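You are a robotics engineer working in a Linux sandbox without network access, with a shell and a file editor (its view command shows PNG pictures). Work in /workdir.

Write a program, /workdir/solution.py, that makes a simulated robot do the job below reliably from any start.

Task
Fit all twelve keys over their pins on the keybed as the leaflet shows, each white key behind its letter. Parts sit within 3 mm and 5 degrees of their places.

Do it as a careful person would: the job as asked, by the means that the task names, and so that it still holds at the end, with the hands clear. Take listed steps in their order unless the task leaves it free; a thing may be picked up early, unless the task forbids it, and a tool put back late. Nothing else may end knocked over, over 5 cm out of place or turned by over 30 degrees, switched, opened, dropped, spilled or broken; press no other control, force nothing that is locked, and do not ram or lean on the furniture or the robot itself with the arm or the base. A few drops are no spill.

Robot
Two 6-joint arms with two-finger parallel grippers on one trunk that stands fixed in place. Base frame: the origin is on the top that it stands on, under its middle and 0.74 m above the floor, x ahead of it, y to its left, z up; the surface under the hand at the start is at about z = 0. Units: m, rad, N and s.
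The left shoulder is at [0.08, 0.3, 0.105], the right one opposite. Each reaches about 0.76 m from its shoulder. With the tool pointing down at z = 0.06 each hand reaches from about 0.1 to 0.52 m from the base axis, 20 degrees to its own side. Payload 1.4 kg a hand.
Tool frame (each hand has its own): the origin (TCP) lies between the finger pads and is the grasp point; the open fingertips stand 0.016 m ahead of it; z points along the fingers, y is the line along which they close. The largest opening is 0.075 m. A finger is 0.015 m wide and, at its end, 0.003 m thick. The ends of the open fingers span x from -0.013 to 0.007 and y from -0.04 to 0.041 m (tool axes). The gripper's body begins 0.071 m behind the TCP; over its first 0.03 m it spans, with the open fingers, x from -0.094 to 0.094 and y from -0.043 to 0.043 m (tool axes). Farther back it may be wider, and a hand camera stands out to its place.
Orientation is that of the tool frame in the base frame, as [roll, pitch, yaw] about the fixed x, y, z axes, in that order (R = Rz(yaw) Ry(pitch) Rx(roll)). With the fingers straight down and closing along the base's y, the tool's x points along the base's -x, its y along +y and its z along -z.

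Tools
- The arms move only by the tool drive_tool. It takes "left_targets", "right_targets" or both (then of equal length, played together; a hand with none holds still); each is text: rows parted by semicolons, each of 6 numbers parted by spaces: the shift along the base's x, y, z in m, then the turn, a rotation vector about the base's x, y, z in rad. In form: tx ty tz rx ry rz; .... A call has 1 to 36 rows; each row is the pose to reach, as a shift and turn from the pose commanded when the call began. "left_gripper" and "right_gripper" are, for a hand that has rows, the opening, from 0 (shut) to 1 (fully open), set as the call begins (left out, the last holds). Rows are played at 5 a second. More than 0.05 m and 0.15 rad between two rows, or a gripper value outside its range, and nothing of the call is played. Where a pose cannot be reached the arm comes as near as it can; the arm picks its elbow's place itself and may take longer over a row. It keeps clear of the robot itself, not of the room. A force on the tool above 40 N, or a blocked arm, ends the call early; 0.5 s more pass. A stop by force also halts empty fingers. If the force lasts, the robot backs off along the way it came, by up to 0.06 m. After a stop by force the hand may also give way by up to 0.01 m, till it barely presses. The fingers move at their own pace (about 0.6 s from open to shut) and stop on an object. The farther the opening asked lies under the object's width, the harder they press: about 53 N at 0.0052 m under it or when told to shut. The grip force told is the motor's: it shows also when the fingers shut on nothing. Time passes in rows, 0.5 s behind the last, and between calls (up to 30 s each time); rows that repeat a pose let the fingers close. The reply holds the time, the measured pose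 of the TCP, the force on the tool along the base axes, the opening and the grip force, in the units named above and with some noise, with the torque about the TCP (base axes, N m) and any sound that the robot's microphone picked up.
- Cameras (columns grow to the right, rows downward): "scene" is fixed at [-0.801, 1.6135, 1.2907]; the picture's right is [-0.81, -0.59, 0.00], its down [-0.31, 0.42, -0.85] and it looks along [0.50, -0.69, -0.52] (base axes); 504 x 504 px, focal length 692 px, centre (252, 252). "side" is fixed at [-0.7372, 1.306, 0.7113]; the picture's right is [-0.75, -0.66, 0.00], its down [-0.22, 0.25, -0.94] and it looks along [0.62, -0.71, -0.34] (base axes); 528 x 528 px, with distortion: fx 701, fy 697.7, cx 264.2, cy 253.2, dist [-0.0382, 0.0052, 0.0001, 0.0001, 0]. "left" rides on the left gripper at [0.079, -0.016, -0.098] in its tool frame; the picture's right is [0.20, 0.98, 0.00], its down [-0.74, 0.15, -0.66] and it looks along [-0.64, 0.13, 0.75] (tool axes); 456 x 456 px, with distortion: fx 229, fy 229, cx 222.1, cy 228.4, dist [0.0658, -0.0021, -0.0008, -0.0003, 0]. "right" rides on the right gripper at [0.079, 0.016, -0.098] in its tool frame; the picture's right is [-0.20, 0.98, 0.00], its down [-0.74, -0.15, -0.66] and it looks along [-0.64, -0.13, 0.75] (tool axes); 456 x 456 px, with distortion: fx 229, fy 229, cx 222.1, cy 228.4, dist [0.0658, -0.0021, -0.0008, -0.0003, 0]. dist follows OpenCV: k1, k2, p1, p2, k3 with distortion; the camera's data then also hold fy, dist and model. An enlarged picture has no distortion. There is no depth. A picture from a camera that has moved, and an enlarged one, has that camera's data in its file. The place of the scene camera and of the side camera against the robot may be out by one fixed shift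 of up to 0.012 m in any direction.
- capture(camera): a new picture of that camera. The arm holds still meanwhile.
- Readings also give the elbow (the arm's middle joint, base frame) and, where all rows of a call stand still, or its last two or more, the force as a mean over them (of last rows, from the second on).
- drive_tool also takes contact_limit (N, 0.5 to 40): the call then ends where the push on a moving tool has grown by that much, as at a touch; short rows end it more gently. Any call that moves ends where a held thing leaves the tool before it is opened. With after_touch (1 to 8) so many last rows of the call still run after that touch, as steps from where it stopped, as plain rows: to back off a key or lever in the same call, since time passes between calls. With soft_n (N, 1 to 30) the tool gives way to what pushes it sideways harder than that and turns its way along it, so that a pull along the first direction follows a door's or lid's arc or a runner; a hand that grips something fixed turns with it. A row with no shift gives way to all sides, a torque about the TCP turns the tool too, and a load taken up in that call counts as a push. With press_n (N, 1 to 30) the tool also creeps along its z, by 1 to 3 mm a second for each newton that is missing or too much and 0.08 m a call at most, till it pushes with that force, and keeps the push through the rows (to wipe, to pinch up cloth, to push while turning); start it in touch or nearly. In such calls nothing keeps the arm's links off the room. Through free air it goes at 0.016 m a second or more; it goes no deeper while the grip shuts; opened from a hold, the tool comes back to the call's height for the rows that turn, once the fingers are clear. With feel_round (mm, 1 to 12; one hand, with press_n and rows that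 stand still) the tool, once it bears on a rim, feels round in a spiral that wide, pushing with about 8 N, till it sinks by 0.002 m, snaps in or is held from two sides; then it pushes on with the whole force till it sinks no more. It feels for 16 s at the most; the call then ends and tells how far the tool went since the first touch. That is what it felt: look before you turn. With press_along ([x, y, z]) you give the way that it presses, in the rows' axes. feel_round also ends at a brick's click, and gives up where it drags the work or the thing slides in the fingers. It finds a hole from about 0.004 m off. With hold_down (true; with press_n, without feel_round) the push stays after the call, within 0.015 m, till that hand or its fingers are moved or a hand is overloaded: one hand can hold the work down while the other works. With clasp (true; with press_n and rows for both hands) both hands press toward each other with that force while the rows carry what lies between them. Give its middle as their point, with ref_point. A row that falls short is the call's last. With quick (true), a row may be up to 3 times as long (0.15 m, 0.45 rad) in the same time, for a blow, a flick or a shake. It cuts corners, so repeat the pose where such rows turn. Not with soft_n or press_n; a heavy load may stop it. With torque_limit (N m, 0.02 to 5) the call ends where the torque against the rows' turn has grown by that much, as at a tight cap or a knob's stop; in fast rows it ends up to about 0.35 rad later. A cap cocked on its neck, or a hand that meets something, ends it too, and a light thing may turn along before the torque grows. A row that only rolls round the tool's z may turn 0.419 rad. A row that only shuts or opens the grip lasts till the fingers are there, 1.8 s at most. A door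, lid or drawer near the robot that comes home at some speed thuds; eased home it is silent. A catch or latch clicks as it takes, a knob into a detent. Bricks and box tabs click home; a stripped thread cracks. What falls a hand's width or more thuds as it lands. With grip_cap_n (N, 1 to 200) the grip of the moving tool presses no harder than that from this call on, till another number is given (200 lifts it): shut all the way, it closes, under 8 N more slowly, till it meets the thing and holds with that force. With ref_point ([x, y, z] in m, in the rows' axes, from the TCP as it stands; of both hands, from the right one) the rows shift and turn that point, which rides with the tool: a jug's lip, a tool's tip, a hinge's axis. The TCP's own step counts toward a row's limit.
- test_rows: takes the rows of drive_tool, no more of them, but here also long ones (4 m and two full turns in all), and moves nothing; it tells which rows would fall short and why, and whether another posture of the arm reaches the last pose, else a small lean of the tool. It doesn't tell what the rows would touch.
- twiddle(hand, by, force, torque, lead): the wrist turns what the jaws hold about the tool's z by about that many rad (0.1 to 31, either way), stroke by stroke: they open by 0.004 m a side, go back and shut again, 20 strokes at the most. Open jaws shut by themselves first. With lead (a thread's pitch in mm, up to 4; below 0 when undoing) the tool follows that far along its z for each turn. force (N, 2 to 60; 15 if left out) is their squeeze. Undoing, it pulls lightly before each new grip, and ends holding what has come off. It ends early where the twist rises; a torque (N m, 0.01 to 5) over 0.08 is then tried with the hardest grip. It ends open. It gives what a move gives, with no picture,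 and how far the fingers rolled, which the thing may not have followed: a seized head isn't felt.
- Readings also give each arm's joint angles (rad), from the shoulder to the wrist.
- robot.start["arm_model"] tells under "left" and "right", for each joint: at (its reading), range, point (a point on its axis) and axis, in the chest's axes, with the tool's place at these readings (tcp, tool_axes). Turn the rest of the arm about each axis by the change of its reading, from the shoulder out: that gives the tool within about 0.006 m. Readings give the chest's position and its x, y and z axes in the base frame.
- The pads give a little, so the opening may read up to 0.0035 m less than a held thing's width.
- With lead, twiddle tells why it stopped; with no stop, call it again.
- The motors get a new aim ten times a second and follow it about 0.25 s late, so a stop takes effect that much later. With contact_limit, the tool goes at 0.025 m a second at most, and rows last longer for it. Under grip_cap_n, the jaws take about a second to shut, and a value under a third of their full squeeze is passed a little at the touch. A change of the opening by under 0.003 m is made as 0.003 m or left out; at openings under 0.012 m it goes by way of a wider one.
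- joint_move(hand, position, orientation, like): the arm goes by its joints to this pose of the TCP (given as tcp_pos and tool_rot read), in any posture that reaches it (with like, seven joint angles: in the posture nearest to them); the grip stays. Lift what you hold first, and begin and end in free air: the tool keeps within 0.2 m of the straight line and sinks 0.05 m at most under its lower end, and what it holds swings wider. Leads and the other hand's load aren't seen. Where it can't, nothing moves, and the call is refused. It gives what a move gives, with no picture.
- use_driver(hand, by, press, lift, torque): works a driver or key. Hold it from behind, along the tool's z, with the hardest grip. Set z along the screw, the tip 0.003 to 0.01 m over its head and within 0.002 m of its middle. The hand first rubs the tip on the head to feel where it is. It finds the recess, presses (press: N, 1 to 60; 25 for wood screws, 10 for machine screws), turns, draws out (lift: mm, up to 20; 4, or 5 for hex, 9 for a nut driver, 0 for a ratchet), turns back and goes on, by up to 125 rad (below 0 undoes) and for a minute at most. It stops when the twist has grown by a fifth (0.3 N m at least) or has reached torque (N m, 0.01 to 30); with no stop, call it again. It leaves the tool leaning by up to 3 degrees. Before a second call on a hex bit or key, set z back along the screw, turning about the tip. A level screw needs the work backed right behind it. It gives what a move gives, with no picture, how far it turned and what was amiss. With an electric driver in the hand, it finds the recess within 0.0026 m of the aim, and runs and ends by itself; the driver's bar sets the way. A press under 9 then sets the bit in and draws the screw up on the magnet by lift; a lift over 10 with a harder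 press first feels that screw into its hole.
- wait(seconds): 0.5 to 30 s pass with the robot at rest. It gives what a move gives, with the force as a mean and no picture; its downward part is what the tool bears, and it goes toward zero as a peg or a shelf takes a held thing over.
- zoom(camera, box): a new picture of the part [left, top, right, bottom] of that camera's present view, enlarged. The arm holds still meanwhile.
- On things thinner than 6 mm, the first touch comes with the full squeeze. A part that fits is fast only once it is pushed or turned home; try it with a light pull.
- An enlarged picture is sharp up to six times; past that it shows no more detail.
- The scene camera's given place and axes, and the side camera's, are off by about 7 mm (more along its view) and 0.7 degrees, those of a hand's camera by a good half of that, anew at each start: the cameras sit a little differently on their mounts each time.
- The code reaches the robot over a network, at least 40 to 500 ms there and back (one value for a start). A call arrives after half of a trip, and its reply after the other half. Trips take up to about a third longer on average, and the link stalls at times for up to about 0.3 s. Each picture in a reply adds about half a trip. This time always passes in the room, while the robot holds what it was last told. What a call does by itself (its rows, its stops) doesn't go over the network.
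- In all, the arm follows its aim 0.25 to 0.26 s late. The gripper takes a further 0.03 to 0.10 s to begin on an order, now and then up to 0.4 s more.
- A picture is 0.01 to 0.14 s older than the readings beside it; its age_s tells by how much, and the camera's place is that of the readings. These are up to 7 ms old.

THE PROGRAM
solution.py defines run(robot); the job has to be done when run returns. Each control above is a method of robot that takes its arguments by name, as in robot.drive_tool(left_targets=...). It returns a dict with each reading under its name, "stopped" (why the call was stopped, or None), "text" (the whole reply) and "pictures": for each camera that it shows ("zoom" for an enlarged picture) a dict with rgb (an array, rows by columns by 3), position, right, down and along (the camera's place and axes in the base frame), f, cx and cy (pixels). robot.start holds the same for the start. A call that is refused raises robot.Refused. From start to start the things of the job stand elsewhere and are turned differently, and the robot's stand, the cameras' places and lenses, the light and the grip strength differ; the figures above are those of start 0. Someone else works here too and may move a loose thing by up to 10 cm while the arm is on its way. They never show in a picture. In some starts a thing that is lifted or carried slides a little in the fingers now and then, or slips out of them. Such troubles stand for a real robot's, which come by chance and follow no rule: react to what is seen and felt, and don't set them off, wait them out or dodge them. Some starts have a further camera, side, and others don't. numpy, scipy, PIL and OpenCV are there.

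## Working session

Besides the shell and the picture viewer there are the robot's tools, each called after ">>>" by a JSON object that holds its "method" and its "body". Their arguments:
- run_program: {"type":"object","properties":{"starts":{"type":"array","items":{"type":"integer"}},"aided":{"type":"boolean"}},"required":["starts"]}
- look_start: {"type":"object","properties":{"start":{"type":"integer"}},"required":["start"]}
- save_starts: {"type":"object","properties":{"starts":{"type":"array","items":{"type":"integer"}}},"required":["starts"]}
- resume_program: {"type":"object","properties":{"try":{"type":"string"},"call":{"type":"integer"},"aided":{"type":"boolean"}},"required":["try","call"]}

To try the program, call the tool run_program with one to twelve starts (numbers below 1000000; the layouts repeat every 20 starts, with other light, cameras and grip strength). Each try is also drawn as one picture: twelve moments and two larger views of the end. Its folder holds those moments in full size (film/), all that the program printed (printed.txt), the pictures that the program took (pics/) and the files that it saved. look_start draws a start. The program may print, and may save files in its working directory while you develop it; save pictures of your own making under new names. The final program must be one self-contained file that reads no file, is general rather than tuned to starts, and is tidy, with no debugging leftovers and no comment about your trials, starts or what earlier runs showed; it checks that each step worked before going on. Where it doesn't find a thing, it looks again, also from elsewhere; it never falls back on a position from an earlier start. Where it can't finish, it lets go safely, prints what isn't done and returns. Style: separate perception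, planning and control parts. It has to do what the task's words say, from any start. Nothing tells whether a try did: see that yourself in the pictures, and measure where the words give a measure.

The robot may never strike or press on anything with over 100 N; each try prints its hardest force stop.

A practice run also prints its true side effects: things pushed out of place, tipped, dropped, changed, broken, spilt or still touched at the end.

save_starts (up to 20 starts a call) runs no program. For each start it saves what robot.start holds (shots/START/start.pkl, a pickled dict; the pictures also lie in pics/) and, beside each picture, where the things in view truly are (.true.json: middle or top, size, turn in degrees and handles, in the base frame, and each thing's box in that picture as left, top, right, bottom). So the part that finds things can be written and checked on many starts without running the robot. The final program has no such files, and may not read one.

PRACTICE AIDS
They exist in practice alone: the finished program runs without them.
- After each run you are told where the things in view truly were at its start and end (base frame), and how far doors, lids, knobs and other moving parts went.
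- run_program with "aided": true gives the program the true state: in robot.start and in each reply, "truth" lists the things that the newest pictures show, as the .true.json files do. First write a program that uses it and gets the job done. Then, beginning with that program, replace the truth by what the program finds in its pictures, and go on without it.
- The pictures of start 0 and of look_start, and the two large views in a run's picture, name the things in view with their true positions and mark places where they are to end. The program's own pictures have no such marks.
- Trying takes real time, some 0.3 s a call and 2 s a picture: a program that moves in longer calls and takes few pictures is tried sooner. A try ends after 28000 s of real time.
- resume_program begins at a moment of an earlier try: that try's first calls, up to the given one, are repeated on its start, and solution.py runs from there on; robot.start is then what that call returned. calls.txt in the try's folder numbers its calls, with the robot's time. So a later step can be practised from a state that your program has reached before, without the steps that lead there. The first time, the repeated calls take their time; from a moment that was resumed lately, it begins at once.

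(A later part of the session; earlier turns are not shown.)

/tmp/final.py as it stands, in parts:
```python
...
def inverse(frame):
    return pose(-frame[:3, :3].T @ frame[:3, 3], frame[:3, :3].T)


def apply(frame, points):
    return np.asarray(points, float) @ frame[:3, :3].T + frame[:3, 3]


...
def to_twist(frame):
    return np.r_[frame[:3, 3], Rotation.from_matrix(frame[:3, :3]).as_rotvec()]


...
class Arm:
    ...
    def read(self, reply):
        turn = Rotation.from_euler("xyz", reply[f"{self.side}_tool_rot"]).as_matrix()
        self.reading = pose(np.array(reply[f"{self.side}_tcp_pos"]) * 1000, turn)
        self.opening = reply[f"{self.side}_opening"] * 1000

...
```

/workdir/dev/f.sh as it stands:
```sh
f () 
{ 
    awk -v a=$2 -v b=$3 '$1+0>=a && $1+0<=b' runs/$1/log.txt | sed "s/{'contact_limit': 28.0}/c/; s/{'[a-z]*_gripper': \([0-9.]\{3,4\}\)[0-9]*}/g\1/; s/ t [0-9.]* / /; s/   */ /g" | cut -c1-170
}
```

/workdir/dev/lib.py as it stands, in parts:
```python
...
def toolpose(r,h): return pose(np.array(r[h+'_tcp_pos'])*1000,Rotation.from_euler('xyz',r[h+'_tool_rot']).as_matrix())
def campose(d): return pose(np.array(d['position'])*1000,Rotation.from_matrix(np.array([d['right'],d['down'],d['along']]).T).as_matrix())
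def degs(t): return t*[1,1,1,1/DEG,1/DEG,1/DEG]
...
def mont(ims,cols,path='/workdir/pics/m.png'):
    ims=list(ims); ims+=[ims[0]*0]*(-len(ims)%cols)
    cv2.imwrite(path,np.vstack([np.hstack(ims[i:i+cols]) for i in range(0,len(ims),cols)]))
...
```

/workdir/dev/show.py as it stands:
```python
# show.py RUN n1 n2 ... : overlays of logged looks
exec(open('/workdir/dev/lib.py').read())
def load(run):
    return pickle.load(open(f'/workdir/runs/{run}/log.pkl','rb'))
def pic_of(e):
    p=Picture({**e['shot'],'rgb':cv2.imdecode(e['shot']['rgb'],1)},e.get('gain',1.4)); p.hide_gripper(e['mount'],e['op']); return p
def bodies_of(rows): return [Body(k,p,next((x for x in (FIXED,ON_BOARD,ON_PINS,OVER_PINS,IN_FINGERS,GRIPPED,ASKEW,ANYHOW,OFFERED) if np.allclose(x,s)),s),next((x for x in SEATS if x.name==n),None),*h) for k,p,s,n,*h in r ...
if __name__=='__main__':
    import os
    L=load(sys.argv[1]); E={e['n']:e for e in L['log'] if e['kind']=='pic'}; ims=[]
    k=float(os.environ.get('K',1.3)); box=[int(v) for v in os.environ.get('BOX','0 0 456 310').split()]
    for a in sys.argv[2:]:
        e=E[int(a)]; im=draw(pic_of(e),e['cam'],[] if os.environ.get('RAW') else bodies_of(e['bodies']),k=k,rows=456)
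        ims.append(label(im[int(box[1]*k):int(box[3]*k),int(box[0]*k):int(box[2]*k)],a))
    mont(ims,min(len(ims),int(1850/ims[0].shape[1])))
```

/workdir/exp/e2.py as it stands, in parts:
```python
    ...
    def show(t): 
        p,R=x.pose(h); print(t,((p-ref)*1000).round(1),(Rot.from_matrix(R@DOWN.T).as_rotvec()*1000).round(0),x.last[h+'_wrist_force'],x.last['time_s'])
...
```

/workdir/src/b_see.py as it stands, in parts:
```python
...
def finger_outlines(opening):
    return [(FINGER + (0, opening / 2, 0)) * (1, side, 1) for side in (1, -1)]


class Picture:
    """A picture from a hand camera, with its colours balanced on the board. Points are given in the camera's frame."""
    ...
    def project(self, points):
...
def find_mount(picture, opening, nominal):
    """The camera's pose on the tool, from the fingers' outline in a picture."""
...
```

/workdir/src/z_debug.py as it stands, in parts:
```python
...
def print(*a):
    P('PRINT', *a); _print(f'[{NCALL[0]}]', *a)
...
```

>>> {"method": "run_program", "body": {"starts": [13,6,23,22,25,40]}}

```text
start 13: the program ran to its end; ended at 615 s after 361 calls; force stops 0; side effects: none; picture: runs/016_start13/film.png
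truly, at the start (base frame, m): white piano key middle [0.385, 0.318, 0.022], turned -180.0 degrees; white piano key middle [0.33, -0.178, 0.022], turned 0.0 degrees; white piano key middle [0.22, 0.318, 0.022], turned -180.0 degrees; white piano key middle [0.44, -0.178, 0.022], turned 0.0 degrees; white piano key middle [0.495, 0.318, 0.022], turned -180.0 degrees; white piano key middle [0.33, 0.318, 0.022], turned -180.0 degrees; white piano key middle [0.275, -0.178, 0.022], turned 0.0 degrees; black piano key middle [0.275, 0.293, 0.028], turned -180.0 degrees; black piano key middle [0.44, 0.293, 0.028], turned -180.0 degrees; black piano key middle [0.22, -0.153, 0.028], turned 0.0 degrees; black piano key middle [0.385, -0.153, 0.028], turned 0.0 degrees; black piano key middle [0.495, -0.153, 0.028], turned 0.0 degrees; keybed frame middle [0.382, 0.07, 0.03], turned -90.0 degrees; keybed kit board middle [0.345, 0.07, 0.006], turned -90.0 degrees; keybed leaflet middle [0.63, 0.07, 0.133], turned -90.0 degrees; address label middle [0.32, -0.66, 0.075], turned -90.0 degrees
truly, at the end (base frame, m): white piano key middle [0.388, 0.14, 0.044], turned -90.0 degrees; white piano key middle [0.388, 0.117, 0.044], turned -90.0 degrees; white piano key middle [0.387, 0.094, 0.044], turned -90.0 degrees; white piano key middle [0.387, 0.07, 0.044], turned -90.0 degrees; white piano key middle [0.388, 0.046, 0.044], turned -90.0 degrees; white piano key middle [0.388, 0.023, 0.044], turned -90.0 degrees; white piano key middle [0.387, 0.0, 0.044], turned -90.0 degrees; black piano key middle [0.412, 0.131, 0.05], turned -90.0 degrees; black piano key middle [0.412, 0.102, 0.05], turned -90.0 degrees; black piano key middle [0.412, 0.035, 0.05], turned -90.0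 degrees; black piano key middle [0.412, 0.062, 0.05], turned -90.0 degrees; black piano key middle [0.412, 0.008, 0.05], turned -90.0 degrees; keybed frame middle [0.382, 0.07, 0.03], turned -90.0 degrees; keybed kit board middle [0.345, 0.07, 0.006], turned -90.0 degrees; address label middle [0.32, -0.66, 0.075], turned -90.0 degrees; label feeder middle [0.346, -0.66, 0.038], turned -90.0 degrees
[361] All twelve keys are fitted.
calls 361

start 6: the program ran to its end; ended at 615 s after 388 calls; force stops 0; side effects: none; picture: runs/016_start6/film.png
truly, at the start (base frame, m): white piano key middle [0.385, 0.318, 0.022], turned -180.0 degrees; white piano key middle [0.33, -0.178, 0.022], turned 0.0 degrees; white piano key middle [0.22, 0.318, 0.022], turned -180.0 degrees; white piano key middle [0.44, -0.178, 0.022], turned 0.0 degrees; white piano key middle [0.495, 0.318, 0.022], turned -180.0 degrees; white piano key middle [0.33, 0.318, 0.022], turned -180.0 degrees; white piano key middle [0.275, -0.178, 0.022], turned 0.0 degrees; black piano key middle [0.275, 0.293, 0.028], turned -180.0 degrees; black piano key middle [0.44, 0.293, 0.028], turned -180.0 degrees; black piano key middle [0.22, -0.153, 0.028], turned 0.0 degrees; black piano key middle [0.385, -0.153, 0.028], turned 0.0 degrees; black piano key middle [0.495, -0.153, 0.028], turned 0.0 degrees; keybed frame middle [0.382, 0.07, 0.03], turned -90.0 degrees; keybed kit board middle [0.345, 0.07, 0.006], turned -90.0 degrees; keybed leaflet middle [0.63, 0.07, 0.133], turned -90.0 degrees; address label middle [0.32, -0.66, 0.075], turned -90.0 degrees
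truly, at the end (base frame, m): white piano key middle [0.388, 0.14, 0.044], turned -90.0 degrees; white piano key middle [0.388, 0.117, 0.044], turned -90.0 degrees; white piano key middle [0.388, 0.094, 0.044], turned -90.0 degrees; white piano key middle [0.388, 0.07, 0.044], turned -90.0 degrees; white piano key middle [0.388, 0.047, 0.044], turned -90.0 degrees; white piano key middle [0.388, 0.023, 0.044], turned -90.0 degrees; white piano key middle [0.387, 0.0, 0.044], turned -90.0 degrees; black piano key middle [0.412, 0.132, 0.05], turned -90.0 degrees; black piano key middle [0.412, 0.103, 0.05], turned -90.0 degrees; black piano key middle [0.412, 0.035, 0.05], turned -90.0 degrees; black piano key middle [0.412, 0.062, 0.05], turned -90.0 degrees; black piano key middle [0.412, 0.008, 0.05], turned -90.0 degrees; keybed frame middle [0.382, 0.07, 0.03], turned -90.0 degrees; keybed kit board middle [0.345, 0.07, 0.006], turned -90.0 degrees; address label middle [0.32, -0.66, 0.075], turned -90.0 degrees; label feeder middle [0.346, -0.66, 0.038], turned -90.0 degrees
[388] All twelve keys are fitted.
calls 388

start 23: the program ran to its end; ended at 711 s after 393 calls; force stops 0; side effects: none; picture: runs/016_start23/film.png
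truly, at the start (base frame, m): white piano key middle [0.385, 0.318, 0.022], turned -180.0 degrees; white piano key middle [0.33, -0.178, 0.022], turned 0.0 degrees; white piano key middle [0.22, 0.318, 0.022], turned -180.0 degrees; white piano key middle [0.44, -0.178, 0.022], turned 0.0 degrees; white piano key middle [0.495, 0.318, 0.022], turned -180.0 degrees; white piano key middle [0.33, 0.318, 0.022], turned -180.0 degrees; white piano key middle [0.275, -0.178, 0.022], turned 0.0 degrees; black piano key middle [0.275, 0.293, 0.028], turned -180.0 degrees; black piano key middle [0.44, 0.293, 0.028], turned -180.0 degrees; black piano key middle [0.22, -0.153, 0.028], turned 0.0 degrees; black piano key middle [0.385, -0.153, 0.028], turned 0.0 degrees; black piano key middle [0.495, -0.153, 0.028], turned 0.0 degrees; keybed frame middle [0.382, 0.07, 0.03], turned -90.0 degrees; keybed kit board middle [0.345, 0.07, 0.006], turned -90.0 degrees; keybed leaflet middle [0.63, 0.07, 0.133], turned -90.0 degrees; address label middle [0.32, -0.66, 0.075], turned -90.0 degrees
truly, at the end (base frame, m): white piano key middle [0.387, 0.141, 0.044], turned -90.0 degrees; white piano key middle [0.388, 0.117, 0.044], turned -90.0 degrees; white piano key middle [0.388, 0.093, 0.044], turned -90.0 degrees; white piano key middle [0.387, 0.07, 0.044], turned -90.0 degrees; white piano key middle [0.387, 0.047, 0.044], turned -90.0 degrees; white piano key middle [0.387, 0.023, 0.044], turned -90.0 degrees; white piano key middle [0.387, 0.0, 0.044], turned -90.0 degrees; black piano key middle [0.412, 0.131, 0.05], turned -90.0 degrees; black piano key middle [0.412, 0.103, 0.05], turned -90.0 degrees; black piano key middle [0.412, 0.034, 0.05], turned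 -90.0 degrees; black piano key middle [0.412, 0.062, 0.05], turned -90.0 degrees; black piano key middle [0.412, 0.008, 0.05], turned -90.0 degrees; keybed frame middle [0.382, 0.07, 0.03], turned -90.0 degrees; keybed kit board middle [0.345, 0.07, 0.006], turned -90.0 degrees; address label middle [0.32, -0.66, 0.075], turned -90.0 degrees; label feeder middle [0.346, -0.66, 0.038], turned -90.0 degrees
[393] All twelve keys are fitted.
calls 393

start 22: the program ran to its end; ended at 734 s after 409 calls; force stops 0; side effects: none; picture: runs/016_start22/film.png
truly, at the start (base frame, m): white piano key middle [0.385, 0.318, 0.022], turned -180.0 degrees; white piano key middle [0.33, -0.178, 0.022], turned 0.0 degrees; white piano key middle [0.22, 0.318, 0.022], turned -180.0 degrees; white piano key middle [0.44, -0.178, 0.022], turned 0.0 degrees; white piano key middle [0.495, 0.318, 0.022], turned -180.0 degrees; white piano key middle [0.33, 0.318, 0.022], turned -180.0 degrees; white piano key middle [0.275, -0.178, 0.022], turned 0.0 degrees; black piano key middle [0.275, 0.293, 0.028], turned -180.0 degrees; black piano key middle [0.44, 0.293, 0.028], turned -180.0 degrees; black piano key middle [0.22, -0.153, 0.028], turned 0.0 degrees; black piano key middle [0.385, -0.153, 0.028], turned 0.0 degrees; black piano key middle [0.495, -0.153, 0.028], turned 0.0 degrees; keybed frame middle [0.382, 0.07, 0.03], turned -90.0 degrees; keybed kit board middle [0.345, 0.07, 0.006], turned -90.0 degrees; keybed leaflet middle [0.63, 0.07, 0.133], turned -90.0 degrees; address label middle [0.32, -0.66, 0.075], turned -90.0 degrees
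truly, at the end (base frame, m): white piano key middle [0.388, 0.14, 0.044], turned -90.0 degrees; white piano key middle [0.387, 0.117, 0.044], turned -90.0 degrees; white piano key middle [0.388, 0.093, 0.044], turned -90.0 degrees; white piano key middle [0.387, 0.07, 0.044], turned -90.0 degrees; white piano key middle [0.387, 0.047, 0.044], turned -90.0 degrees; white piano key middle [0.387, 0.023, 0.044], turned -90.0 degrees; white piano key middle [0.387, 0.0, 0.044], turned -90.0 degrees; black piano key middle [0.412, 0.131, 0.05], turned -90.0 degrees; black piano key middle [0.412, 0.103, 0.05], turned -90.0 degrees; black piano key middle [0.412, 0.008, 0.05], turned -90.0 degrees; black piano key middle [0.412, 0.062, 0.05], turned -90.0 degrees; black piano key middle [0.412, 0.035, 0.05], turned -90.0 degrees; keybed frame middle [0.382, 0.07, 0.03], turned -90.0 degrees; keybed kit board middle [0.345, 0.07, 0.006], turned -90.0 degrees; address label middle [0.32, -0.66, 0.075], turned -90.0 degrees; label feeder middle [0.346, -0.66, 0.038], turned -90.0 degrees
[409] All twelve keys are fitted.
calls 409

start 25: the program ran to its end; ended at 710 s after 398 calls; force stops 0; side effects: none; picture: runs/016_start25/film.png
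truly, at the start (base frame, m): white piano key middle [0.385, 0.318, 0.022], turned -180.0 degrees; white piano key middle [0.33, -0.178, 0.022], turned 0.0 degrees; white piano key middle [0.22, 0.318, 0.022], turned -180.0 degrees; white piano key middle [0.44, -0.178, 0.022], turned 0.0 degrees; white piano key middle [0.495, 0.318, 0.022], turned -180.0 degrees; white piano key middle [0.33, 0.318, 0.022], turned -180.0 degrees; white piano key middle [0.275, -0.178, 0.022], turned 0.0 degrees; black piano key middle [0.275, 0.293, 0.028], turned -180.0 degrees; black piano key middle [0.44, 0.293, 0.028], turned -180.0 degrees; black piano key middle [0.22, -0.153, 0.028], turned 0.0 degrees; black piano key middle [0.385, -0.153, 0.028], turned 0.0 degrees; black piano key middle [0.495, -0.153, 0.028], turned 0.0 degrees; keybed frame middle [0.382, 0.07, 0.03], turned -90.0 degrees; keybed kit board middle [0.345, 0.07, 0.006], turned -90.0 degrees; keybed leaflet middle [0.63, 0.07, 0.133], turned -90.0 degrees; address label middle [0.32, -0.66, 0.075], turned -90.0 degrees
truly, at the end (base frame, m): white piano key middle [0.388, 0.141, 0.044], turned -90.0 degrees; white piano key middle [0.388, 0.117, 0.044], turned -90.0 degrees; white piano key middle [0.388, 0.093, 0.044], turned -90.0 degrees; white piano key middle [0.44, -0.177, 0.022], turned 0.0 degrees; white piano key middle [0.388, 0.046, 0.044], turned -90.0 degrees; white piano key middle [0.387, 0.023, 0.044], turned -90.0 degrees; white piano key middle [0.385, -0.006, 0.056], turned -90.0 degrees; black piano key middle [0.275, 0.293, 0.028], turned 180.0 degrees; black piano key middle [0.44, 0.293, 0.028], turned 180.0 degrees; black piano key middle [0.22, -0.153, 0.028], turned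 0.0 degrees; black piano key middle [0.385, -0.153, 0.028], turned 0.0 degrees; black piano key middle [0.495, -0.153, 0.028], turned 0.0 degrees; keybed frame middle [0.382, 0.07, 0.03], turned -90.0 degrees; keybed kit board middle [0.345, 0.07, 0.006], turned -90.0 degrees; address label middle [0.32, -0.66, 0.075], turned -90.0 degrees; label feeder middle [0.346, -0.66, 0.038], turned -90.0 degrees
[79] gripped D (1.6 1.1 -11.0 1.7 0.6 -14.6)
[97] gripped D (2.1 1.1 -9.6 2.2 1.3 -12.0)
[114] gripped D (1.5 0.5 -13.5 1.5 1.1 -9.8)
[149] Key E: the key isn't where it was.
[151] Key E: the key doesn't look as expected.
[184] Key F: the fingers didn't shut on the key.
[198] Key F: the fingers didn't shut on the key.
[212] Key F: the fingers didn't shut on the key.
[226] Key F: the fingers didn't shut on the key.
[242] Key F: the fingers didn't shut on the key.
[256] Key F: the fingers didn't shut on the key.
[270] Key F: the fingers didn't shut on the key.
[284] Key F: the fingers didn't shut on the key.
[298] Key F: the fingers didn't shut on the key.
[312] Key F: the fingers didn't shut on the key.
[378] gripped B (1.9 0.8 -15.9 1.9 0.9 -12.7)
[397] CRASH TypeError("can't multiply sequence by non-int of type 'numpy.bool'")
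[397] Stopping early: can't multiply sequence by non-int of type 'numpy.bool'.
[398] Not done: the keys F, C sharp, D sharp, F sharp, G sharp, A sharp aren't fitted.
calls 398

start 40: the program ran to its end; ended at 864 s after 460 calls; force stops 0; side effects: none; picture: runs/016_start40/film.png
truly, at the start (base frame, m): white piano key middle [0.385, 0.368, 0.022], turned -180.0 degrees; white piano key middle [0.33, -0.128, 0.022], turned 0.0 degrees; white piano key middle [0.22, 0.368, 0.022], turned -180.0 degrees; white piano key middle [0.44, -0.128, 0.022], turned 0.0 degrees; white piano key middle [0.495, 0.368, 0.022], turned -180.0 degrees; white piano key middle [0.33, 0.368, 0.022], turned -180.0 degrees; white piano key middle [0.275, -0.128, 0.022], turned 0.0 degrees; black piano key middle [0.275, 0.343, 0.028], turned -180.0 degrees; black piano key middle [0.44, 0.343, 0.028], turned -180.0 degrees; black piano key middle [0.22, -0.103, 0.028], turned 0.0 degrees; black piano key middle [0.385, -0.103, 0.028], turned 0.0 degrees; black piano key middle [0.495, -0.103, 0.028], turned 0.0 degrees; keybed frame middle [0.382, 0.12, 0.03], turned -90.0 degrees; keybed kit board middle [0.345, 0.12, 0.006], turned -90.0 degrees; keybed leaflet middle [0.636, 0.131, 0.133], turned -89.0 degrees; address label middle [0.32, -0.61, 0.075], turned -90.0 degrees
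truly, at the end (base frame, m): white piano key middle [0.388, 0.19, 0.044], turned -90.0 degrees; white piano key middle [0.387, 0.167, 0.044], turned -90.0 degrees; white piano key middle [0.387, 0.143, 0.044], turned -90.0 degrees; white piano key middle [0.388, 0.12, 0.044], turned -90.0 degrees; white piano key middle [0.388, 0.097, 0.044], turned -90.0 degrees; white piano key middle [0.388, 0.073, 0.044], turned -90.0 degrees; white piano key middle [0.387, 0.05, 0.044], turned -90.0 degrees; black piano key middle [0.412, 0.181, 0.05], turned -90.0 degrees; black piano key middle [0.412, 0.153, 0.05], turned -90.0 degrees; black piano key middle [0.412, 0.085, 0.05], turned -90.0 degrees; black piano key middle [0.412, 0.112, 0.05], turned -90.0 degrees; black piano key middle [0.412, 0.058, 0.05], turned -90.0 degrees; keybed frame middle [0.382, 0.12, 0.03], turned -90.0 degrees; keybed kit board middle [0.345, 0.12, 0.006], turned -90.0 degrees; address label middle [0.32, -0.61, 0.075], turned -90.0 degrees; label feeder middle [0.346, -0.61, 0.038], turned -90.0 degrees
[460] All twelve keys are fitted.
calls 460
```

```bash
cd /workdir; cat /tmp/t20.txt; ls runs | tail -7
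```

```text
015_start14 18s 12 ABCDEFGbbbbb []
015_start15 18s 12 ABCDEFGbbbbb []
015_start17 15s 12 ABCDEFGbbbbb []
015_start18 18s 12 ABCDEFGbbbbb []
015_start19 14s 12 ABCDEFGbbbbb []
015_start20 14s 12 ABCDEFGbbbbb []
015_start21 16s 12 ABCDEFGbbbbb []
Traceback (most recent call last):
  File "/workdir/dev/t20.py", line 4, in <module>
    L=load(r); first=[e['n'] for e in L['log'] if e['kind']=='snap'][0]; sc=Scene(); t=time.time(); low=[]
                     ~~~~~~~~~~~~~~~~~~~~~~~~~~~~~~~~~~~~~~~~~~~~~~~^^^
IndexError: list index out of range
015_start6
016_start13
016_start22
016_start23
016_start25
016_start40
016_start6
```

```bash
cd /workdir; source dev/f.sh; f 016_start25 0 100 | grep -v drive | cut -c1-200
```

```text
 0 ANCHOR left
 0 GO_AND_SEE left (320, np.int64(70)) 0.3
 3 look l 3.7s (-7.6 -6.1 -2.2 1.6 -2.1 -0.3) ke:535/1.00 
 3 GO_AND_SEE left (335 118) -0.2
 5 look l 1.5s (-1.7 0.2 -0.2 -0.1 -0.2 -0.1) ke:476/1.00 
 5 GO_AND_SEE left (283 156) 0.4
 7 look l 1.6s (-2.7 -1.6 1.8 -0.2 0.0 -0.1) ke:419/0.99 
 7 GO_AND_SEE left (270 235) 0.0
 9 look l 1.3s (0.9 0.4 -0.1 -0.1 -0.1 0.0) ke:378/0.99 
 9 GO_AND_SEE left (217 303)
 11 look l 3.4s (0.6 1.6 -1.4 -0.5 -0.1 -0.2) ke:210/0.96 +bl:134/0.99 +A:172/0.99 +E:212/0.98 
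 11 GO_AND_SEE left (297 306)
 13 look l 3.6s (0.9 0.9 0.0 -0.0 0.0 0.1) ke:189/0.99 bl:109/0.99 A:206/0.99 E:35/0.96 +C:186/0.99 
 13 GO_AND_SEE left (377 310)
 15 look l 4.7s (1.0 -0.1 -0.2 -0.0 0.1 0.0) ke:122/0.99 A:190/0.99 C:206/0.99 +bl:132/0.99 +G:175/0.98 
 15 GO_AND_SEE left (457 313)
 17 look l 1.8s (0.4 -0.0 -0.4 -0.1 -0.0 -0.0) ke:43/0.98 bl:112/0.99 G:213/0.99 
 17 ANCHOR right
 17 GO_AND_SEE right (327 68) 0.3
 20 look r 2.6s (0.3 0.1 -0.0 0.0 -0.0 0.1) UNANCHORED EMPTY 
 20 GO_AND_SEE right (320, np.int64(-70)) 0.3
 22 look r 1.7s (0.1 0.3 0.0 0.0 0.1 -0.0) UNANCHORED EMPTY 
 22 GO_AND_SEE right (320, np.int64(0)) 0.3
 24 look r 2.1s (14.2 -6.5 -4.0 -4.6 1.3 2.7) ke:425/0.99 
 24 GO_AND_SEE right (339 18) -0.2
 26 look r 1.8s (-2.4 2.8 -0.6 -0.2 -0.3 0.0) ke:582/1.00 
 26 GO_AND_SEE right (291 -24) 0.4
 28 look r 1.9s (-2.0 -2.5 -1.0 0.2 -0.2 0.2) ke:440/1.00 
 28 GO_AND_SEE right (284 -104) 0.0
 30 look r 1.6s (3.1 1.1 0.5 0.1 -0.1 0.1) ke:309/0.97 
 30 GO_AND_SEE right (237 -176)
 32 look r 3.6s (1.8 -0.7 -3.2 0.3 -0.1 0.1) ke:149/0.99 +B:215/0.99 +bl:102/0.99 
 32 GO_AND_SEE right (317 -173)
 34 look r 3.3s (0.6 -2.3 -0.1 0.3 -0.1 -0.1) ke:250/0.99 B:208/0.99 +D:217/0.99 +bl:98/0.99 
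 34 GO_AND_SEE right (397 -170)
 36 look r 3.7s (0.1 0.2 0.2 -0.0 -0.2 0.1) ke:193/0.99 D:125/0.99 bl:97/0.99 +F:209/0.99 +bl:82/0.99 
 36 GO_AND_SEE right (477 -166)
 38 look r 2.0s (0.4 0.2 0.2 -0.0 0.3 0.0) ke:79/0.99 F:218/0.95 bl:120/0.99 
 38 FILL C
 38 PLAN 0.1s left face 0 station 66 bite 7.7 pitch 8 play 20 
 39 PICK left C(370 318 10) 
 39 REACH_ROUND left C(370 318 10) 
 41 look l 1.8s (-0.7 0.6 0.4 -0.0 -0.2 -0.0) ke:24/0.72 C:216/0.99 
 43 look l 1.4s (-0.6 0.4 0.4 -0.1 0.1 -0.1) C:198/0.99 
 45 look l 1.4s (-0.4 -0.2 -0.2 -0.1 0.0 -0.1) C:199/0.99 
 48 look l 1.5s (0.1 1.7 -0.4 -0.1 -0.3 0.0) ke:55/0.77 *C:109/0.99 hand (-72.0 -5.2 -17.2 0.3 8.5 0.0)
 48 INSERT left C
 51 look l 1.7s (1.3 -0.8 -0.4 -0.1 -0.2 0.1) ke:231/0.99 *C:110/0.99 hand (-72.0 -5.0 -17.3 0.3 8.5 0.0)
 51 at (1.6 -1.2 26.0) (1.6 -0.7 26.1)
 51 ALIGN left (298 137 22) 23.0 (299 136 48)
 53 look l 2.0s (0.0 0.2 0.2 -0.1 -0.1 -0.0) ke:233/0.99 *C:110/0.99 hand (-72.0 -5.0 -17.3 0.3 8.5 0.0)
 53 at (1.2 -0.6 24.9) (1.2 -0.3 25.0)
 55 look l 1.7s (0.0 0.0 -0.2 -0.0 -0.2 -0.0) ke:231/0.99 *C:110/0.99 hand (-72.0 -5.0 -17.3 0.3 8.5 0.0)
 55 at (1.0 -1.8 24.1) (1.0 -1.5 24.5)
 57 look l 1.6s (-0.1 -0.2 -0.1 -0.1 -0.1 -0.0) ke:233/0.99 *C:111/0.99 hand (-72.0 -5.1 -17.3 0.3 8.5 0.1)
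 57 at (0.4 -1.5 22.9) (0.3 -1.3 23.1)
 59 look l 1.5s (-0.0 -0.2 -0.2 -0.1 -0.0 -0.1) ke:232/0.99 *C:111/0.99 hand (-72.0 -5.1 -17.3 0.3 8.5 0.1)
 59 at (0.3 -1.5 22.6) (0.3 -1.2 22.8)
 61 look l 1.4s (-0.0 -0.3 -0.2 -0.1 -0.0 -0.0) ke:237/0.96 *C:111/0.99 hand (-72.0 -5.1 -17.3 0.3 8.5 0.1)
 61 at (-0.5 -0.6 22.6) (-0.5 -1.0 22.5)
 61 ALIGN left (298 137 22) 13.7 (297 136 45)
 63 look l 2.0s (-0.3 0.1 0.2 -0.1 -0.1 -0.1) ke:228/0.99 *C:111/0.99 hand (-72.0 -5.1 -17.3 0.3 8.5 0.1)
 63 at (-0.6 -0.3 14.0) (-0.6 -1.0 14.4)
 65 look l 1.5s (0.1 0.2 -0.0 -0.1 -0.1 -0.0) ke:229/0.99 *C:111/0.99 hand (-72.0 -5.1 -17.3 0.3 8.5 0.1)
 65 at (0.1 0.3 14.6) (0.1 -0.1 15.1)
 67 look l 1.6s (0.4 0.4 0.6 -0.0 0.0 0.1) ke:205/0.99 *C:111/0.99 hand (-72.0 -5.0 -17.3 0.3 8.5 0.1)
 67 at (0.2 0.3 3.9) (0.2 -0.0 3.9)
 67 RELEASE left 8.0
 70 look l 1.6s (0.2 0.2 -0.5 -0.1 -0.1 -0.0) ke:397/1.00 C:169/0.99 
 70 holes off C (0.44 0.57 -0.59) (0.44 0.58 -0.60) 169/99%
 70 FILL D
 70 PLAN 2.8s right face 0 station 66 bite 10.0 pitch 8 play 20 stopover 
 72 PICK right D(336 -180 10) 
 72 REACH_ROUND right D(336 -180 10) 
 74 look r 1.8s (-0.9 1.1 0.7 -0.3 -0.5 0.0) B:167/0.48 D:210/0.99 
 76 look r 1.9s (0.1 0.7 -0.2 -0.0 0.1 0.1) B:133/0.52 D:175/0.99 
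 79 look r 2.2s (-0.3 0.1 -0.2 0.0 0.0 -0.0) *D:51/0.75 hand (-72.7 1.2 -28.6 -0.2 9.4 -0.2)
 79 PRINT gripped D (1.6 1.1 -11.0 1.7 0.6 -14.6)
 79 LAY_DOWN right (217 43 0)
 82 look r 2.2s (-0.9 0.8 -1.6 -0.0 0.4 0.2) ke:439/0.99 *D:52/0.75 hand (-72.7 1.3 -28.6 -0.2 9.4 -0.3)
 83 RELEASE right 16
 86 look r 1.4s (-1.3 1.9 -1.2 -0.0 -0.1 0.1) ke:316/0.99 D:155/0.90 
 86 PLAN 4.2s right face 0 station 66 bite 10.0 pitch 8 play 20 stopover 
 86 PICK right D(230 124 10) 
 86 REACH_ROUND right D(230 124 10) 
 88 look r 1.8s (1.2 -0.1 0.1 -0.0 0.0 -0.1) ke:348/0.99 D:217/0.99 
 90 look r 1.2s (-0.3 0.5 -0.3 0.1 0.0 -0.0) ke:138/0.98 D:186/0.89 
 92 look r 1.4s (-0.4 0.7 0.2 -0.0 -0.0 -0.1) ke:108/0.97 D:184/0.88 
 94 look r 1.5s (-0.2 0.6 0.1 -0.1 0.0 -0.0) ke:98/0.96 D:180/0.89 
 97 look r 2.6s (-0.5 -0.3 0.9 -0.0 0.2 0.1) ke:396/0.99 E:25/0.68 *D:48/0.79 hand (-73.5 1.0 -26.7 -0.1 9.3 0.1)
 97 PRINT gripped D (2.1 1.1 -9.6 2.2 1.3 -12.0)
 97 LAY_DOWN right (217 43 0)
 100 look r 2.3s (-2.2 1.0 -0.7 -0.1 0.1 0.2) ke:422/0.99 *D:49/0.75 hand (-73.5 1.2 -26.7 -0.2 9.3 0.1)
 File "solution.py", line 1785, in work
 try: _work(s)
 ~~~~~^^^
 File "solution.py", line 1681, in work
 self.fill(seat)
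 ~~~~~~~~~^^^^^^
 File "solution.py", line 1781, in fill
 snapshot(s); return _fill(s, *a)
 ~~~~~^^^^^^^
 File "solution.py", line 1771, in g
 P(name.upper(), getattr(s, 'side', ''), *[x.side if isinstance(x, Arm) else x.name if isinstance(x, Seat) else x.kind + _f(x.centre, 0) if isinstance(x, Body) else _f(x[
 ~^^^^^^^^^^^^
 File "solution.py", line 1658, in fill
 self.advance(key, seat)
 ~~~~~~~~~~~~^^^^^^^^^^^
 File "solution.py", line 1616, in advance
 self.verify(key, arm.side)
 ~~~~~~~~~~~^^^^^^^^^^^^^^^
 File "solution.py", line 1771, in g
 P(name.upper(), getattr(s, 'side', ''), *[x.side if isinstance(x, Arm) else x.name if isinstance(x, Seat) else x.kind + _f(x.centre, 0) if isinstance(x, Body) else _f(x[
 ~^^^^^^^^^^^^
 File "solution.py", line 1638, in verify
 against += [seen] * (seen.confirms(key) or seen.denies(key))
 ~~~~~~~^~~~~~~~~~~~~~~~~~~~~~~~~~~~~~~~~~~~~~~~~~
TypeError: can't multiply sequence by non-int of type 'numpy.bool'
```

```bash
cd /workdir; cat > dev/t23.py <<'EOF'
# mounts found at the start of logged runs
exec(open('dev/show.py').read().split("if __name__")[0])
import os
ims=[]
for r in sys.argv[1:]:
    L=load(r); S=L['start']
    for h in ('left','right'):
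        shot=S['pictures'][h]; nom=inverse(toolpose(S,h))@campose(shot); p=Picture(shot); op=S[h+'_opening']*1000
        m=find_mount(p,op,nom); print(r,h,degs(to_twist(inverse(nom)@m)),(m[:3,3]-nom[:3,3]))
        im=cv2.resize((p.rgb*.85).clip(0,255).astype(np.uint8)[:,:,::-1],None,fx=2,fy=2,interpolation=cv2.INTER_CUBIC)
        for o in finger_outlines(op):
            for mm,c in ((m,(0,255,0)),(nom,(0,0,255))):
                pts=np.concatenate([np.linspace(a,b,10) for a,b in zip(o,o[1:])])
                for q in p.project(apply(inverse(mm),pts)): cv2.circle(im,tuple((((q+.5)*2-.5)*16).astype(int)),16,c,-1,cv2.LINE_AA,4)
        ims.append(im[250:750])
if len(ims)<5: mont(ims,2)
EOF
python dev/t23.py 016_start25; python dev/show.py 016_start25 76 79 >/dev/null; cp pics/m.png pics/m2.png; python dev/t23.py 016_start25 >/dev/null
```

```text
016_start25 left [-2.03  0.07 -1.15  0.03  0.05  0.19] [ 0.27 -2.13 -0.92]
016_start25 right [ 3.83  6.91  2.23 -0.11  0.06 -0.06] [-7.32  2.39 -2.84]
```

View /workdir/pics/m.png

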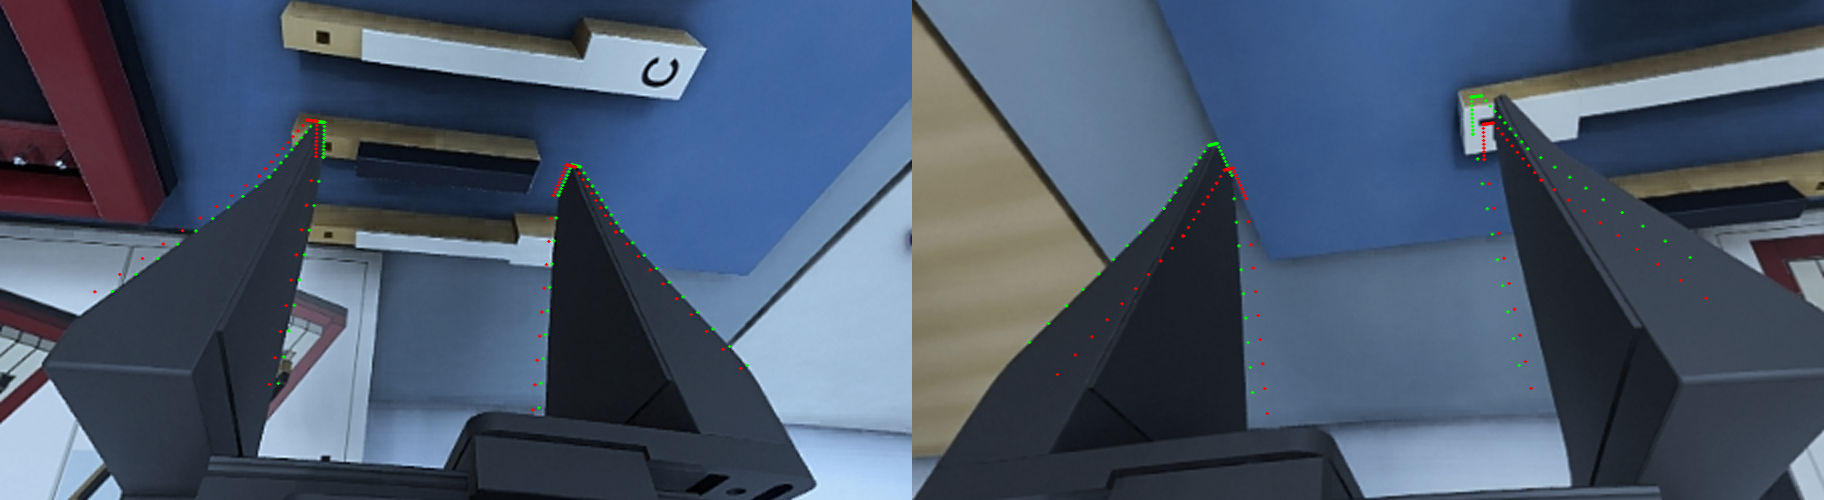

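View /workdir/pics/m2.png

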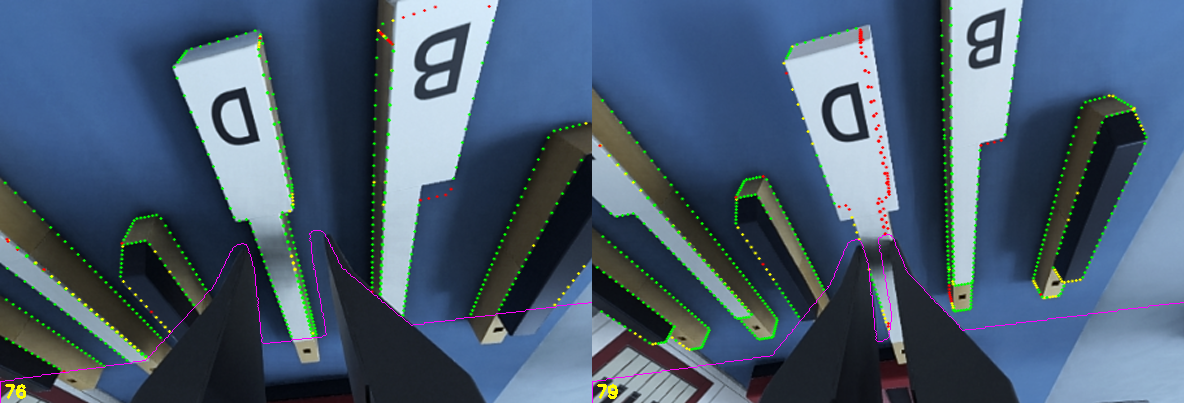

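>>> {"method": "save_starts", "body": {"starts": [100,101,102,103,104,105,106,107,108,109,110,111,112,113,114,115,116,117,118,119]}}

```text
shots/100: start.pkl, pics/000_scene.true.json, pics/000_right.true.json, pics/000_left.true.json, pics/000_side.true.json
shots/101: start.pkl, pics/000_scene.true.json, pics/000_right.true.json, pics/000_left.true.json, pics/000_side.true.json
shots/102: start.pkl, pics/000_scene.true.json, pics/000_right.true.json, pics/000_left.true.json, pics/000_side.true.json
shots/103: start.pkl, pics/000_scene.true.json, pics/000_right.true.json, pics/000_left.true.json, pics/000_side.true.json
shots/104: start.pkl, pics/000_scene.true.json, pics/000_right.true.json, pics/000_left.true.json, pics/000_side.true.json
shots/105: start.pkl, pics/000_scene.true.json, pics/000_right.true.json, pics/000_left.true.json, pics/000_side.true.json
shots/106: start.pkl, pics/000_scene.true.json, pics/000_right.true.json, pics/000_left.true.json, pics/000_side.true.json
shots/107: start.pkl, pics/000_scene.true.json, pics/000_right.true.json, pics/000_left.true.json, pics/000_side.true.json
shots/108: start.pkl, pics/000_scene.true.json, pics/000_right.true.json, pics/000_left.true.json, pics/000_side.true.json
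shots/109: start.pkl, pics/000_scene.true.json, pics/000_right.true.json, pics/000_left.true.json, pics/000_side.true.json
shots/110: start.pkl, pics/000_scene.true.json, pics/000_right.true.json, pics/000_left.true.json, pics/000_side.true.json
shots/111: start.pkl, pics/000_scene.true.json, pics/000_right.true.json, pics/000_left.true.json, pics/000_side.true.json
shots/112: start.pkl, pics/000_scene.true.json, pics/000_right.true.json, pics/000_left.true.json, pics/000_side.true.json
shots/113: start.pkl, pics/000_scene.true.json, pics/000_right.true.json, pics/000_left.true.json, pics/000_side.true.json
shots/114: start.pkl, pics/000_scene.true.json, pics/000_right.true.json, pics/000_left.true.json, pics/000_side.true.json
shots/115: start.pkl, pics/000_scene.true.json, pics/000_right.true.json, pics/000_left.true.json, pics/000_side.true.json
shots/116: start.pkl, pics/000_scene.true.json, pics/000_right.true.json, pics/000_left.true.json, pics/000_side.true.json
shots/117: start.pkl, pics/000_scene.true.json, pics/000_right.true.json, pics/000_left.true.json, pics/000_side.true.json
shots/118: start.pkl, pics/000_scene.true.json, pics/000_right.true.json, pics/000_left.true.json, pics/000_side.true.json
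shots/119: start.pkl, pics/000_scene.true.json, pics/000_right.true.json, pics/000_left.true.json, pics/000_side.true.json
```

```bash
cd /workdir; ls shots | tr '\n' ' '; source dev/f.sh; f 016_start25 140 200 | grep -v drive | cut -c1-200; f 016_start25 365 400 | cut -c1-200 | head -60
```

```text
0 1 10 100 101 102 103 104 105 106 107 108 109 11 110 111 112 113 114 115 116 117 118 119 12 13 14 15 16 17 18 19 2 3 4 5 6 7 8 9  141 look l 1.5s (0.3 0.1 -0.0 -0.0 -0.1 -0.1) ke:288/0.99 *D:79/0.98 hand (-72.6 0.1 -24.0 0.0 1.4 0.0)
 141 at (0.4 0.4 13.6) (0.4 0.5 13.8)
 143 look l 1.4s (-0.3 0.2 0.1 0.0 -0.1 -0.0) ke:287/0.99 *D:90/0.98 hand (-72.6 0.1 -24.1 -0.0 1.4 0.0)
 143 at (0.2 0.2 0.2) (0.2 0.3 0.9)
 143 RELEASE left 8.0
 146 look l 1.4s (0.8 0.3 0.1 -0.1 -0.0 -0.1) ke:465/0.98 D:148/0.99 
 146 holes off D (0.20 0.04 -0.75) (0.20 0.46 0.21) 148/98%
 146 FILL E
 146 PLAN 0.1s left face 0 station 66 bite 10.0 pitch 8 play 20 
 146 PICK left E(202 334 10) 
 146 REACH_ROUND left E(202 334 10) 
 149 look l 1.9s (-0.2 0.4 -0.1 -0.1 0.2 -0.1) E:163/0.68 
 149 PRINT Key E: the key isn't where it was.
 149 PLAN 0.1s left face 0 station 66 bite 10.0 pitch 8 play 20 
 149 PICK left E(199 349 10) 
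 149 REACH_ROUND left E(199 349 10) 
 151 look l 1.8s (-0.8 0.3 0.3 -0.2 0.0 -0.0) E:152/0.42 
 151 PRINT Key E: the key doesn't look as expected.
 151 SEARCH E 
 151 GO_AND_SEE left (199 349) 0.0
 153 look l 5.8s (-0.1 -0.4 -1.1 -0.3 -0.3 -0.2) bl:128/0.99 A:194/0.98 bl:106/0.99 +E:209/0.98 
 153 PLAN 0.1s left face 0 station 66 bite 10.0 pitch 8 play 20 
 153 PICK left E(204 311 10) 
 153 REACH_ROUND left E(204 311 10) 
 155 look l 1.5s (-0.6 -0.5 -0.6 -0.1 -0.5 0.0) ke:27/0.30 E:192/0.99 
 157 look l 1.3s (-0.9 0.3 0.1 -0.1 0.0 0.1) E:191/0.99 
 159 look l 1.1s (-0.9 0.0 -0.0 -0.1 -0.0 -0.0) E:192/0.99 
 162 look l 1.5s (-0.3 1.1 -0.3 -0.2 -0.2 0.1) ke:117/0.89 *E:108/0.99 hand (-73.6 4.8 -16.9 0.5 8.2 0.2)
 162 INSERT left E
 164 look l 1.8s (0.8 0.1 1.1 -0.2 0.1 -0.0) ke:469/0.98 *E:87/0.98 hand (-73.6 5.0 -16.9 0.5 8.2 0.1)
 164 at (0.7 0.0 30.5) (0.6 -0.8 30.7)
 164 ALIGN left (300 90 22) 23.0 (300 90 52)
 166 look l 1.5s (0.3 0.2 -0.1 -0.1 -0.0 0.0) ke:448/0.99 *E:88/0.98 hand (-73.6 5.0 -16.9 0.4 8.2 0.1)
 166 at (0.9 -0.5 24.9) (0.9 -0.4 25.2)
 166 ALIGN left (300 90 22) 13.7 (301 89 47)
 168 look l 1.6s (-0.2 0.4 0.1 -0.1 -0.1 -0.0) ke:432/0.95 *E:88/0.98 hand (-73.6 5.1 -16.9 0.4 8.2 0.1)
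 168 at (-0.2 -0.6 14.9) (-0.2 -0.4 15.3)
 170 look l 1.9s (-0.1 -0.2 -0.3 0.0 -0.1 -0.1) ke:419/0.98 *E:101/0.98 hand (-73.6 5.0 -17.0 0.4 8.2 0.1)
 170 at (0.3 -0.8 -0.1) (0.3 -0.5 0.4)
 170 RELEASE left 8.0
 173 look l 1.6s (0.0 0.0 -0.2 -0.1 -0.1 -0.1) ke:594/0.98 E:137/0.99 
 173 holes off E (0.52 -0.20 -1.00) (0.52 -0.24 -0.19) 137/98%
 173 FILL F
 173 PLAN 0.1s right face 0 station 66 bite 5.0 pitch 20 play 20 
 175 PICK right F(444 -181 10) 
 175 REACH_ROUND right F(444 -181 10) 
 177 look r 1.4s (2.1 3.3 2.7 0.3 -0.2 -0.3) ke:120/0.98 F:217/0.99 
 179 look r 1.4s (-0.2 -0.0 0.5 -0.1 0.2 0.2) F:209/0.99 
 181 look r 1.3s (-0.6 1.5 0.4 -0.2 0.0 0.1) F:208/0.99 
 184 PRINT Key F: the fingers didn't shut on the key.
 184 SEARCH F 
 184 GO_AND_SEE right (445 -179) 0.0
 187 look r 6.4s (-0.4 -1.6 -0.4 0.4 0.2 0.2) ke:112/0.99 bl:95/0.97 bl:114/0.95 +F:215/0.99 
 187 PLAN 0.1s right face 0 station 66 bite 5.0 pitch 20 play 20 
 187 PICK right F(447 -175 10) 
 187 REACH_ROUND right F(447 -175 10) 
 189 look r 1.5s (-1.9 3.6 0.5 0.2 -0.4 0.1) ke:113/0.69 F:203/0.99 
 191 look r 1.5s (-0.1 1.7 0.1 -0.1 -0.0 0.1) ke:103/0.97 F:218/0.99 
 193 look r 1.4s (-0.1 -0.9 0.4 -0.2 0.2 0.1) F:212/0.99 
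 195 look r 1.3s (-0.2 -0.3 0.2 -0.1 0.0 0.0) F:209/0.99 
 198 PRINT Key F: the fingers didn't shut on the key.
 198 SEARCH F 
 198 GO_AND_SEE right (446 -180) 0.0
 365 look l 1.6s (-0.3 -0.0 -0.1 0.0 -0.0 -0.1) ke:573/0.97 *A:93/0.98 hand (-72.5 1.7 -17.2 -0.1 8.2 0.0)
 365 at (-0.4 -0.6 -0.2) (-0.4 -0.7 0.5)
 365 RELEASE left 8.0
 366 drive l 4 (0.0 0.0 0.0 0.0 0.0 0.0) g0.26 F (1 -2 1) op 19.5 
 367 drive l 4 (0.3 -0.1 19.4 -0.0 -0.1 0.0) F (-5 4 -1) op 19.5 
 368 look l 2.1s (-0.6 -0.3 0.1 -0.1 -0.1 -0.1) ke:829/0.99 A:141/0.99 
 368 holes off A (-0.23 -0.35 -1.15) (-0.23 -0.39 -0.39) 141/98%
 368 FILL B
 368 PLAN 0.1s right face 0 station 66 bite 7.7 pitch 8 play 20 
 369 drive l 18 (-47.6 307.7 56.4 -0.9 7.0 -2.3) F (-0 -1 -2) op 19.5 
 369 PICK right B(281 -186 10) 
 369 REACH_ROUND right B(281 -186 10) 
 370 drive r 22 (-23.4 129.3 -66.1 3.9 -9.6 92.8) {'right_gripper': np.float64(0.42933333333333334)} F (-2 -4 -1) op 32.0 
 371 look r 1.1s (-2.8 -0.2 -2.4 0.1 -0.1 0.1) B:193/0.99 
 372 drive r 7 (3.6 5.3 -27.3 -0.0 0.2 -0.1) c F (3 2 3) op 32.0 
 373 look r 1.1s (-0.1 0.5 -0.1 -0.0 0.2 0.0) B:192/0.99 
 374 drive r 2 (-0.4 0.2 -0.8 -0.1 0.1 -0.1) c F (-1 -2 -1) op 32.0 
 375 look r 1.1s (-0.2 0.3 -0.2 0.0 0.0 0.0) B:189/0.99 
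 376 drive r 4 (0.0 0.0 0.0 0.0 0.0 0.0) g0.0 F (-0 0 0) op 10.9 
 377 drive r 7 (-0.2 -0.3 41.8 0.0 0.0 0.1) F (-0 1 -0) op 10.9 
 378 look r 1.9s (-0.6 1.4 0.4 -0.2 -0.1 0.1) *B:48/0.76 hand (-72.9 5.8 -34.9 -0.1 6.7 0.0)
 378 PRINT gripped B (1.9 0.8 -15.9 1.9 0.9 -12.7)
 378 INSERT right B
 379 drive r 4 (-1.3 0.2 17.5 -0.2 0.5 0.0) F (1 0 -1) op 10.9 
 380 drive r 24 (93.7 188.8 12.6 0.3 6.7 -90.1) F (-7 -6 -3) op 10.9 
 381 look r 2.3s (-0.8 -4.2 1.2 0.3 0.2 -0.1) ke:769/0.96 *B:48/0.79 hand (-72.9 5.8 -34.9 -0.1 6.7 0.0)
 381 at (-0.2 -4.2 31.1) (-0.2 -4.7 31.3)
 381 ALIGN right (304 -4 22) 23.0 (304 -8 53)
 382 drive r 4 (0.4 4.6 -7.6 -0.3 -0.0 0.3) c F (-2 -2 -1) op 10.9 
 383 look r 2.1s (0.5 -0.0 0.0 -0.0 -0.0 -0.0) ke:731/0.98 *B:49/0.80 hand (-72.9 5.8 -34.9 -0.1 6.7 0.0)
 383 at (-0.1 -0.1 25.6) (-0.1 -0.1 25.5)
 384 drive r 5 (0.2 -0.0 -0.9 0.0 -0.0 0.1) c F (2 0 1) op 10.9 
 385 look r 2.4s (-0.2 0.0 -0.1 -0.0 -0.1 0.1) ke:724/0.96 *B:48/0.79 hand (-72.9 5.8 -34.9 -0.1 6.7 0.0)
 385 at (0.8 0.9 26.1) (0.8 0.9 26.2)
 385 ALIGN right (304 -4 22) 13.7 (304 -3 48)
 386 drive r 5 (-0.3 -0.7 -10.6 -0.0 0.0 0.0) c F (2 2 1) op 10.9 
 387 look r 1.7s (0.0 0.0 -0.4 -0.1 0.0 0.1) ke:617/0.96 *B:50/0.80 hand (-72.9 5.8 -34.9 -0.1 6.7 0.0)
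 387 at (-0.8 0.1 9.3) (-0.8 0.4 8.0)
 388 drive r 6 (0.1 -0.4 2.2 0.3 -0.2 -0.1) c F (2 1 1) op 10.9 
 389 look r 1.6s (-0.3 -0.1 0.2 0.0 -0.0 0.1) ke:653/0.98 *B:50/0.80 hand (-72.9 5.8 -34.9 -0.1 6.7 0.0)
 389 at (-1.2 -0.2 12.3) (-1.2 -0.1 11.6)
 390 drive r 8 (0.9 -0.5 -15.0 0.1 -0.1 -0.0) c F (3 4 3) op 10.9 
 391 look r 1.9s (0.2 0.1 0.6 -0.0 0.0 0.2) ke:586/0.98 *B:51/0.80 hand (-73.0 5.7 -34.9 -0.1 6.7 0.1)
 391 at (0.0 0.2 3.1) (0.0 0.5 3.7)
 391 RELEASE right 8.0
 392 drive r 4 (0.0 0.0 0.0 0.0 0.0 0.0) g0.25 F (2 2 1) op 18.9 
 393 drive r 2 (-0.5 -0.1 2.3 -0.0 -0.0 0.0) F (2 2 1) op 18.9 
 394 look r 2.0s (0.7 -0.1 -0.2 0.1 0.1 0.1) ke:692/0.91 B:126/0.77 
 394 holes off B (-1.37 -1.14 0.98) (-1.98 -2.49 12.85) 126/76%
 394 VERIFY B(386 -0 32) right
 394 GO_AND_SEE left (386 -0 32) -0.5
 395 drive r 18 (-69.7 -325.1 53.3 -1.5 4.3 -2.5) F (2 1 0) op 18.9 
 396 drive l 19 (59.9 -328.4 -14.7 -9.8 -12.6 -70.8) g0.0 F (0 2 -1) op 0.0 
 397 look l 1.8s (2.1 1.4 0.9 0.2 0.1 0.2) ke:604/0.87 B:118/0.37 
 397 holes off B (-0.79 0.23 -7.89) (-0.95 0.32 -1.27) 118/36%
 397 Traceback (most recent call last):
 397 PRINT CRASH TypeError("can't multiply sequence by non-int of type 'numpy.bool'")
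 397 PRINT Stopping early: can't multiply sequence by non-int of type 'numpy.bool'.
 397 FINISH 
 398 drive l 18 (-58.5 324.2 13.4 9.5 12.4 70.5) F (2 -1 -1) op 0.0 
```

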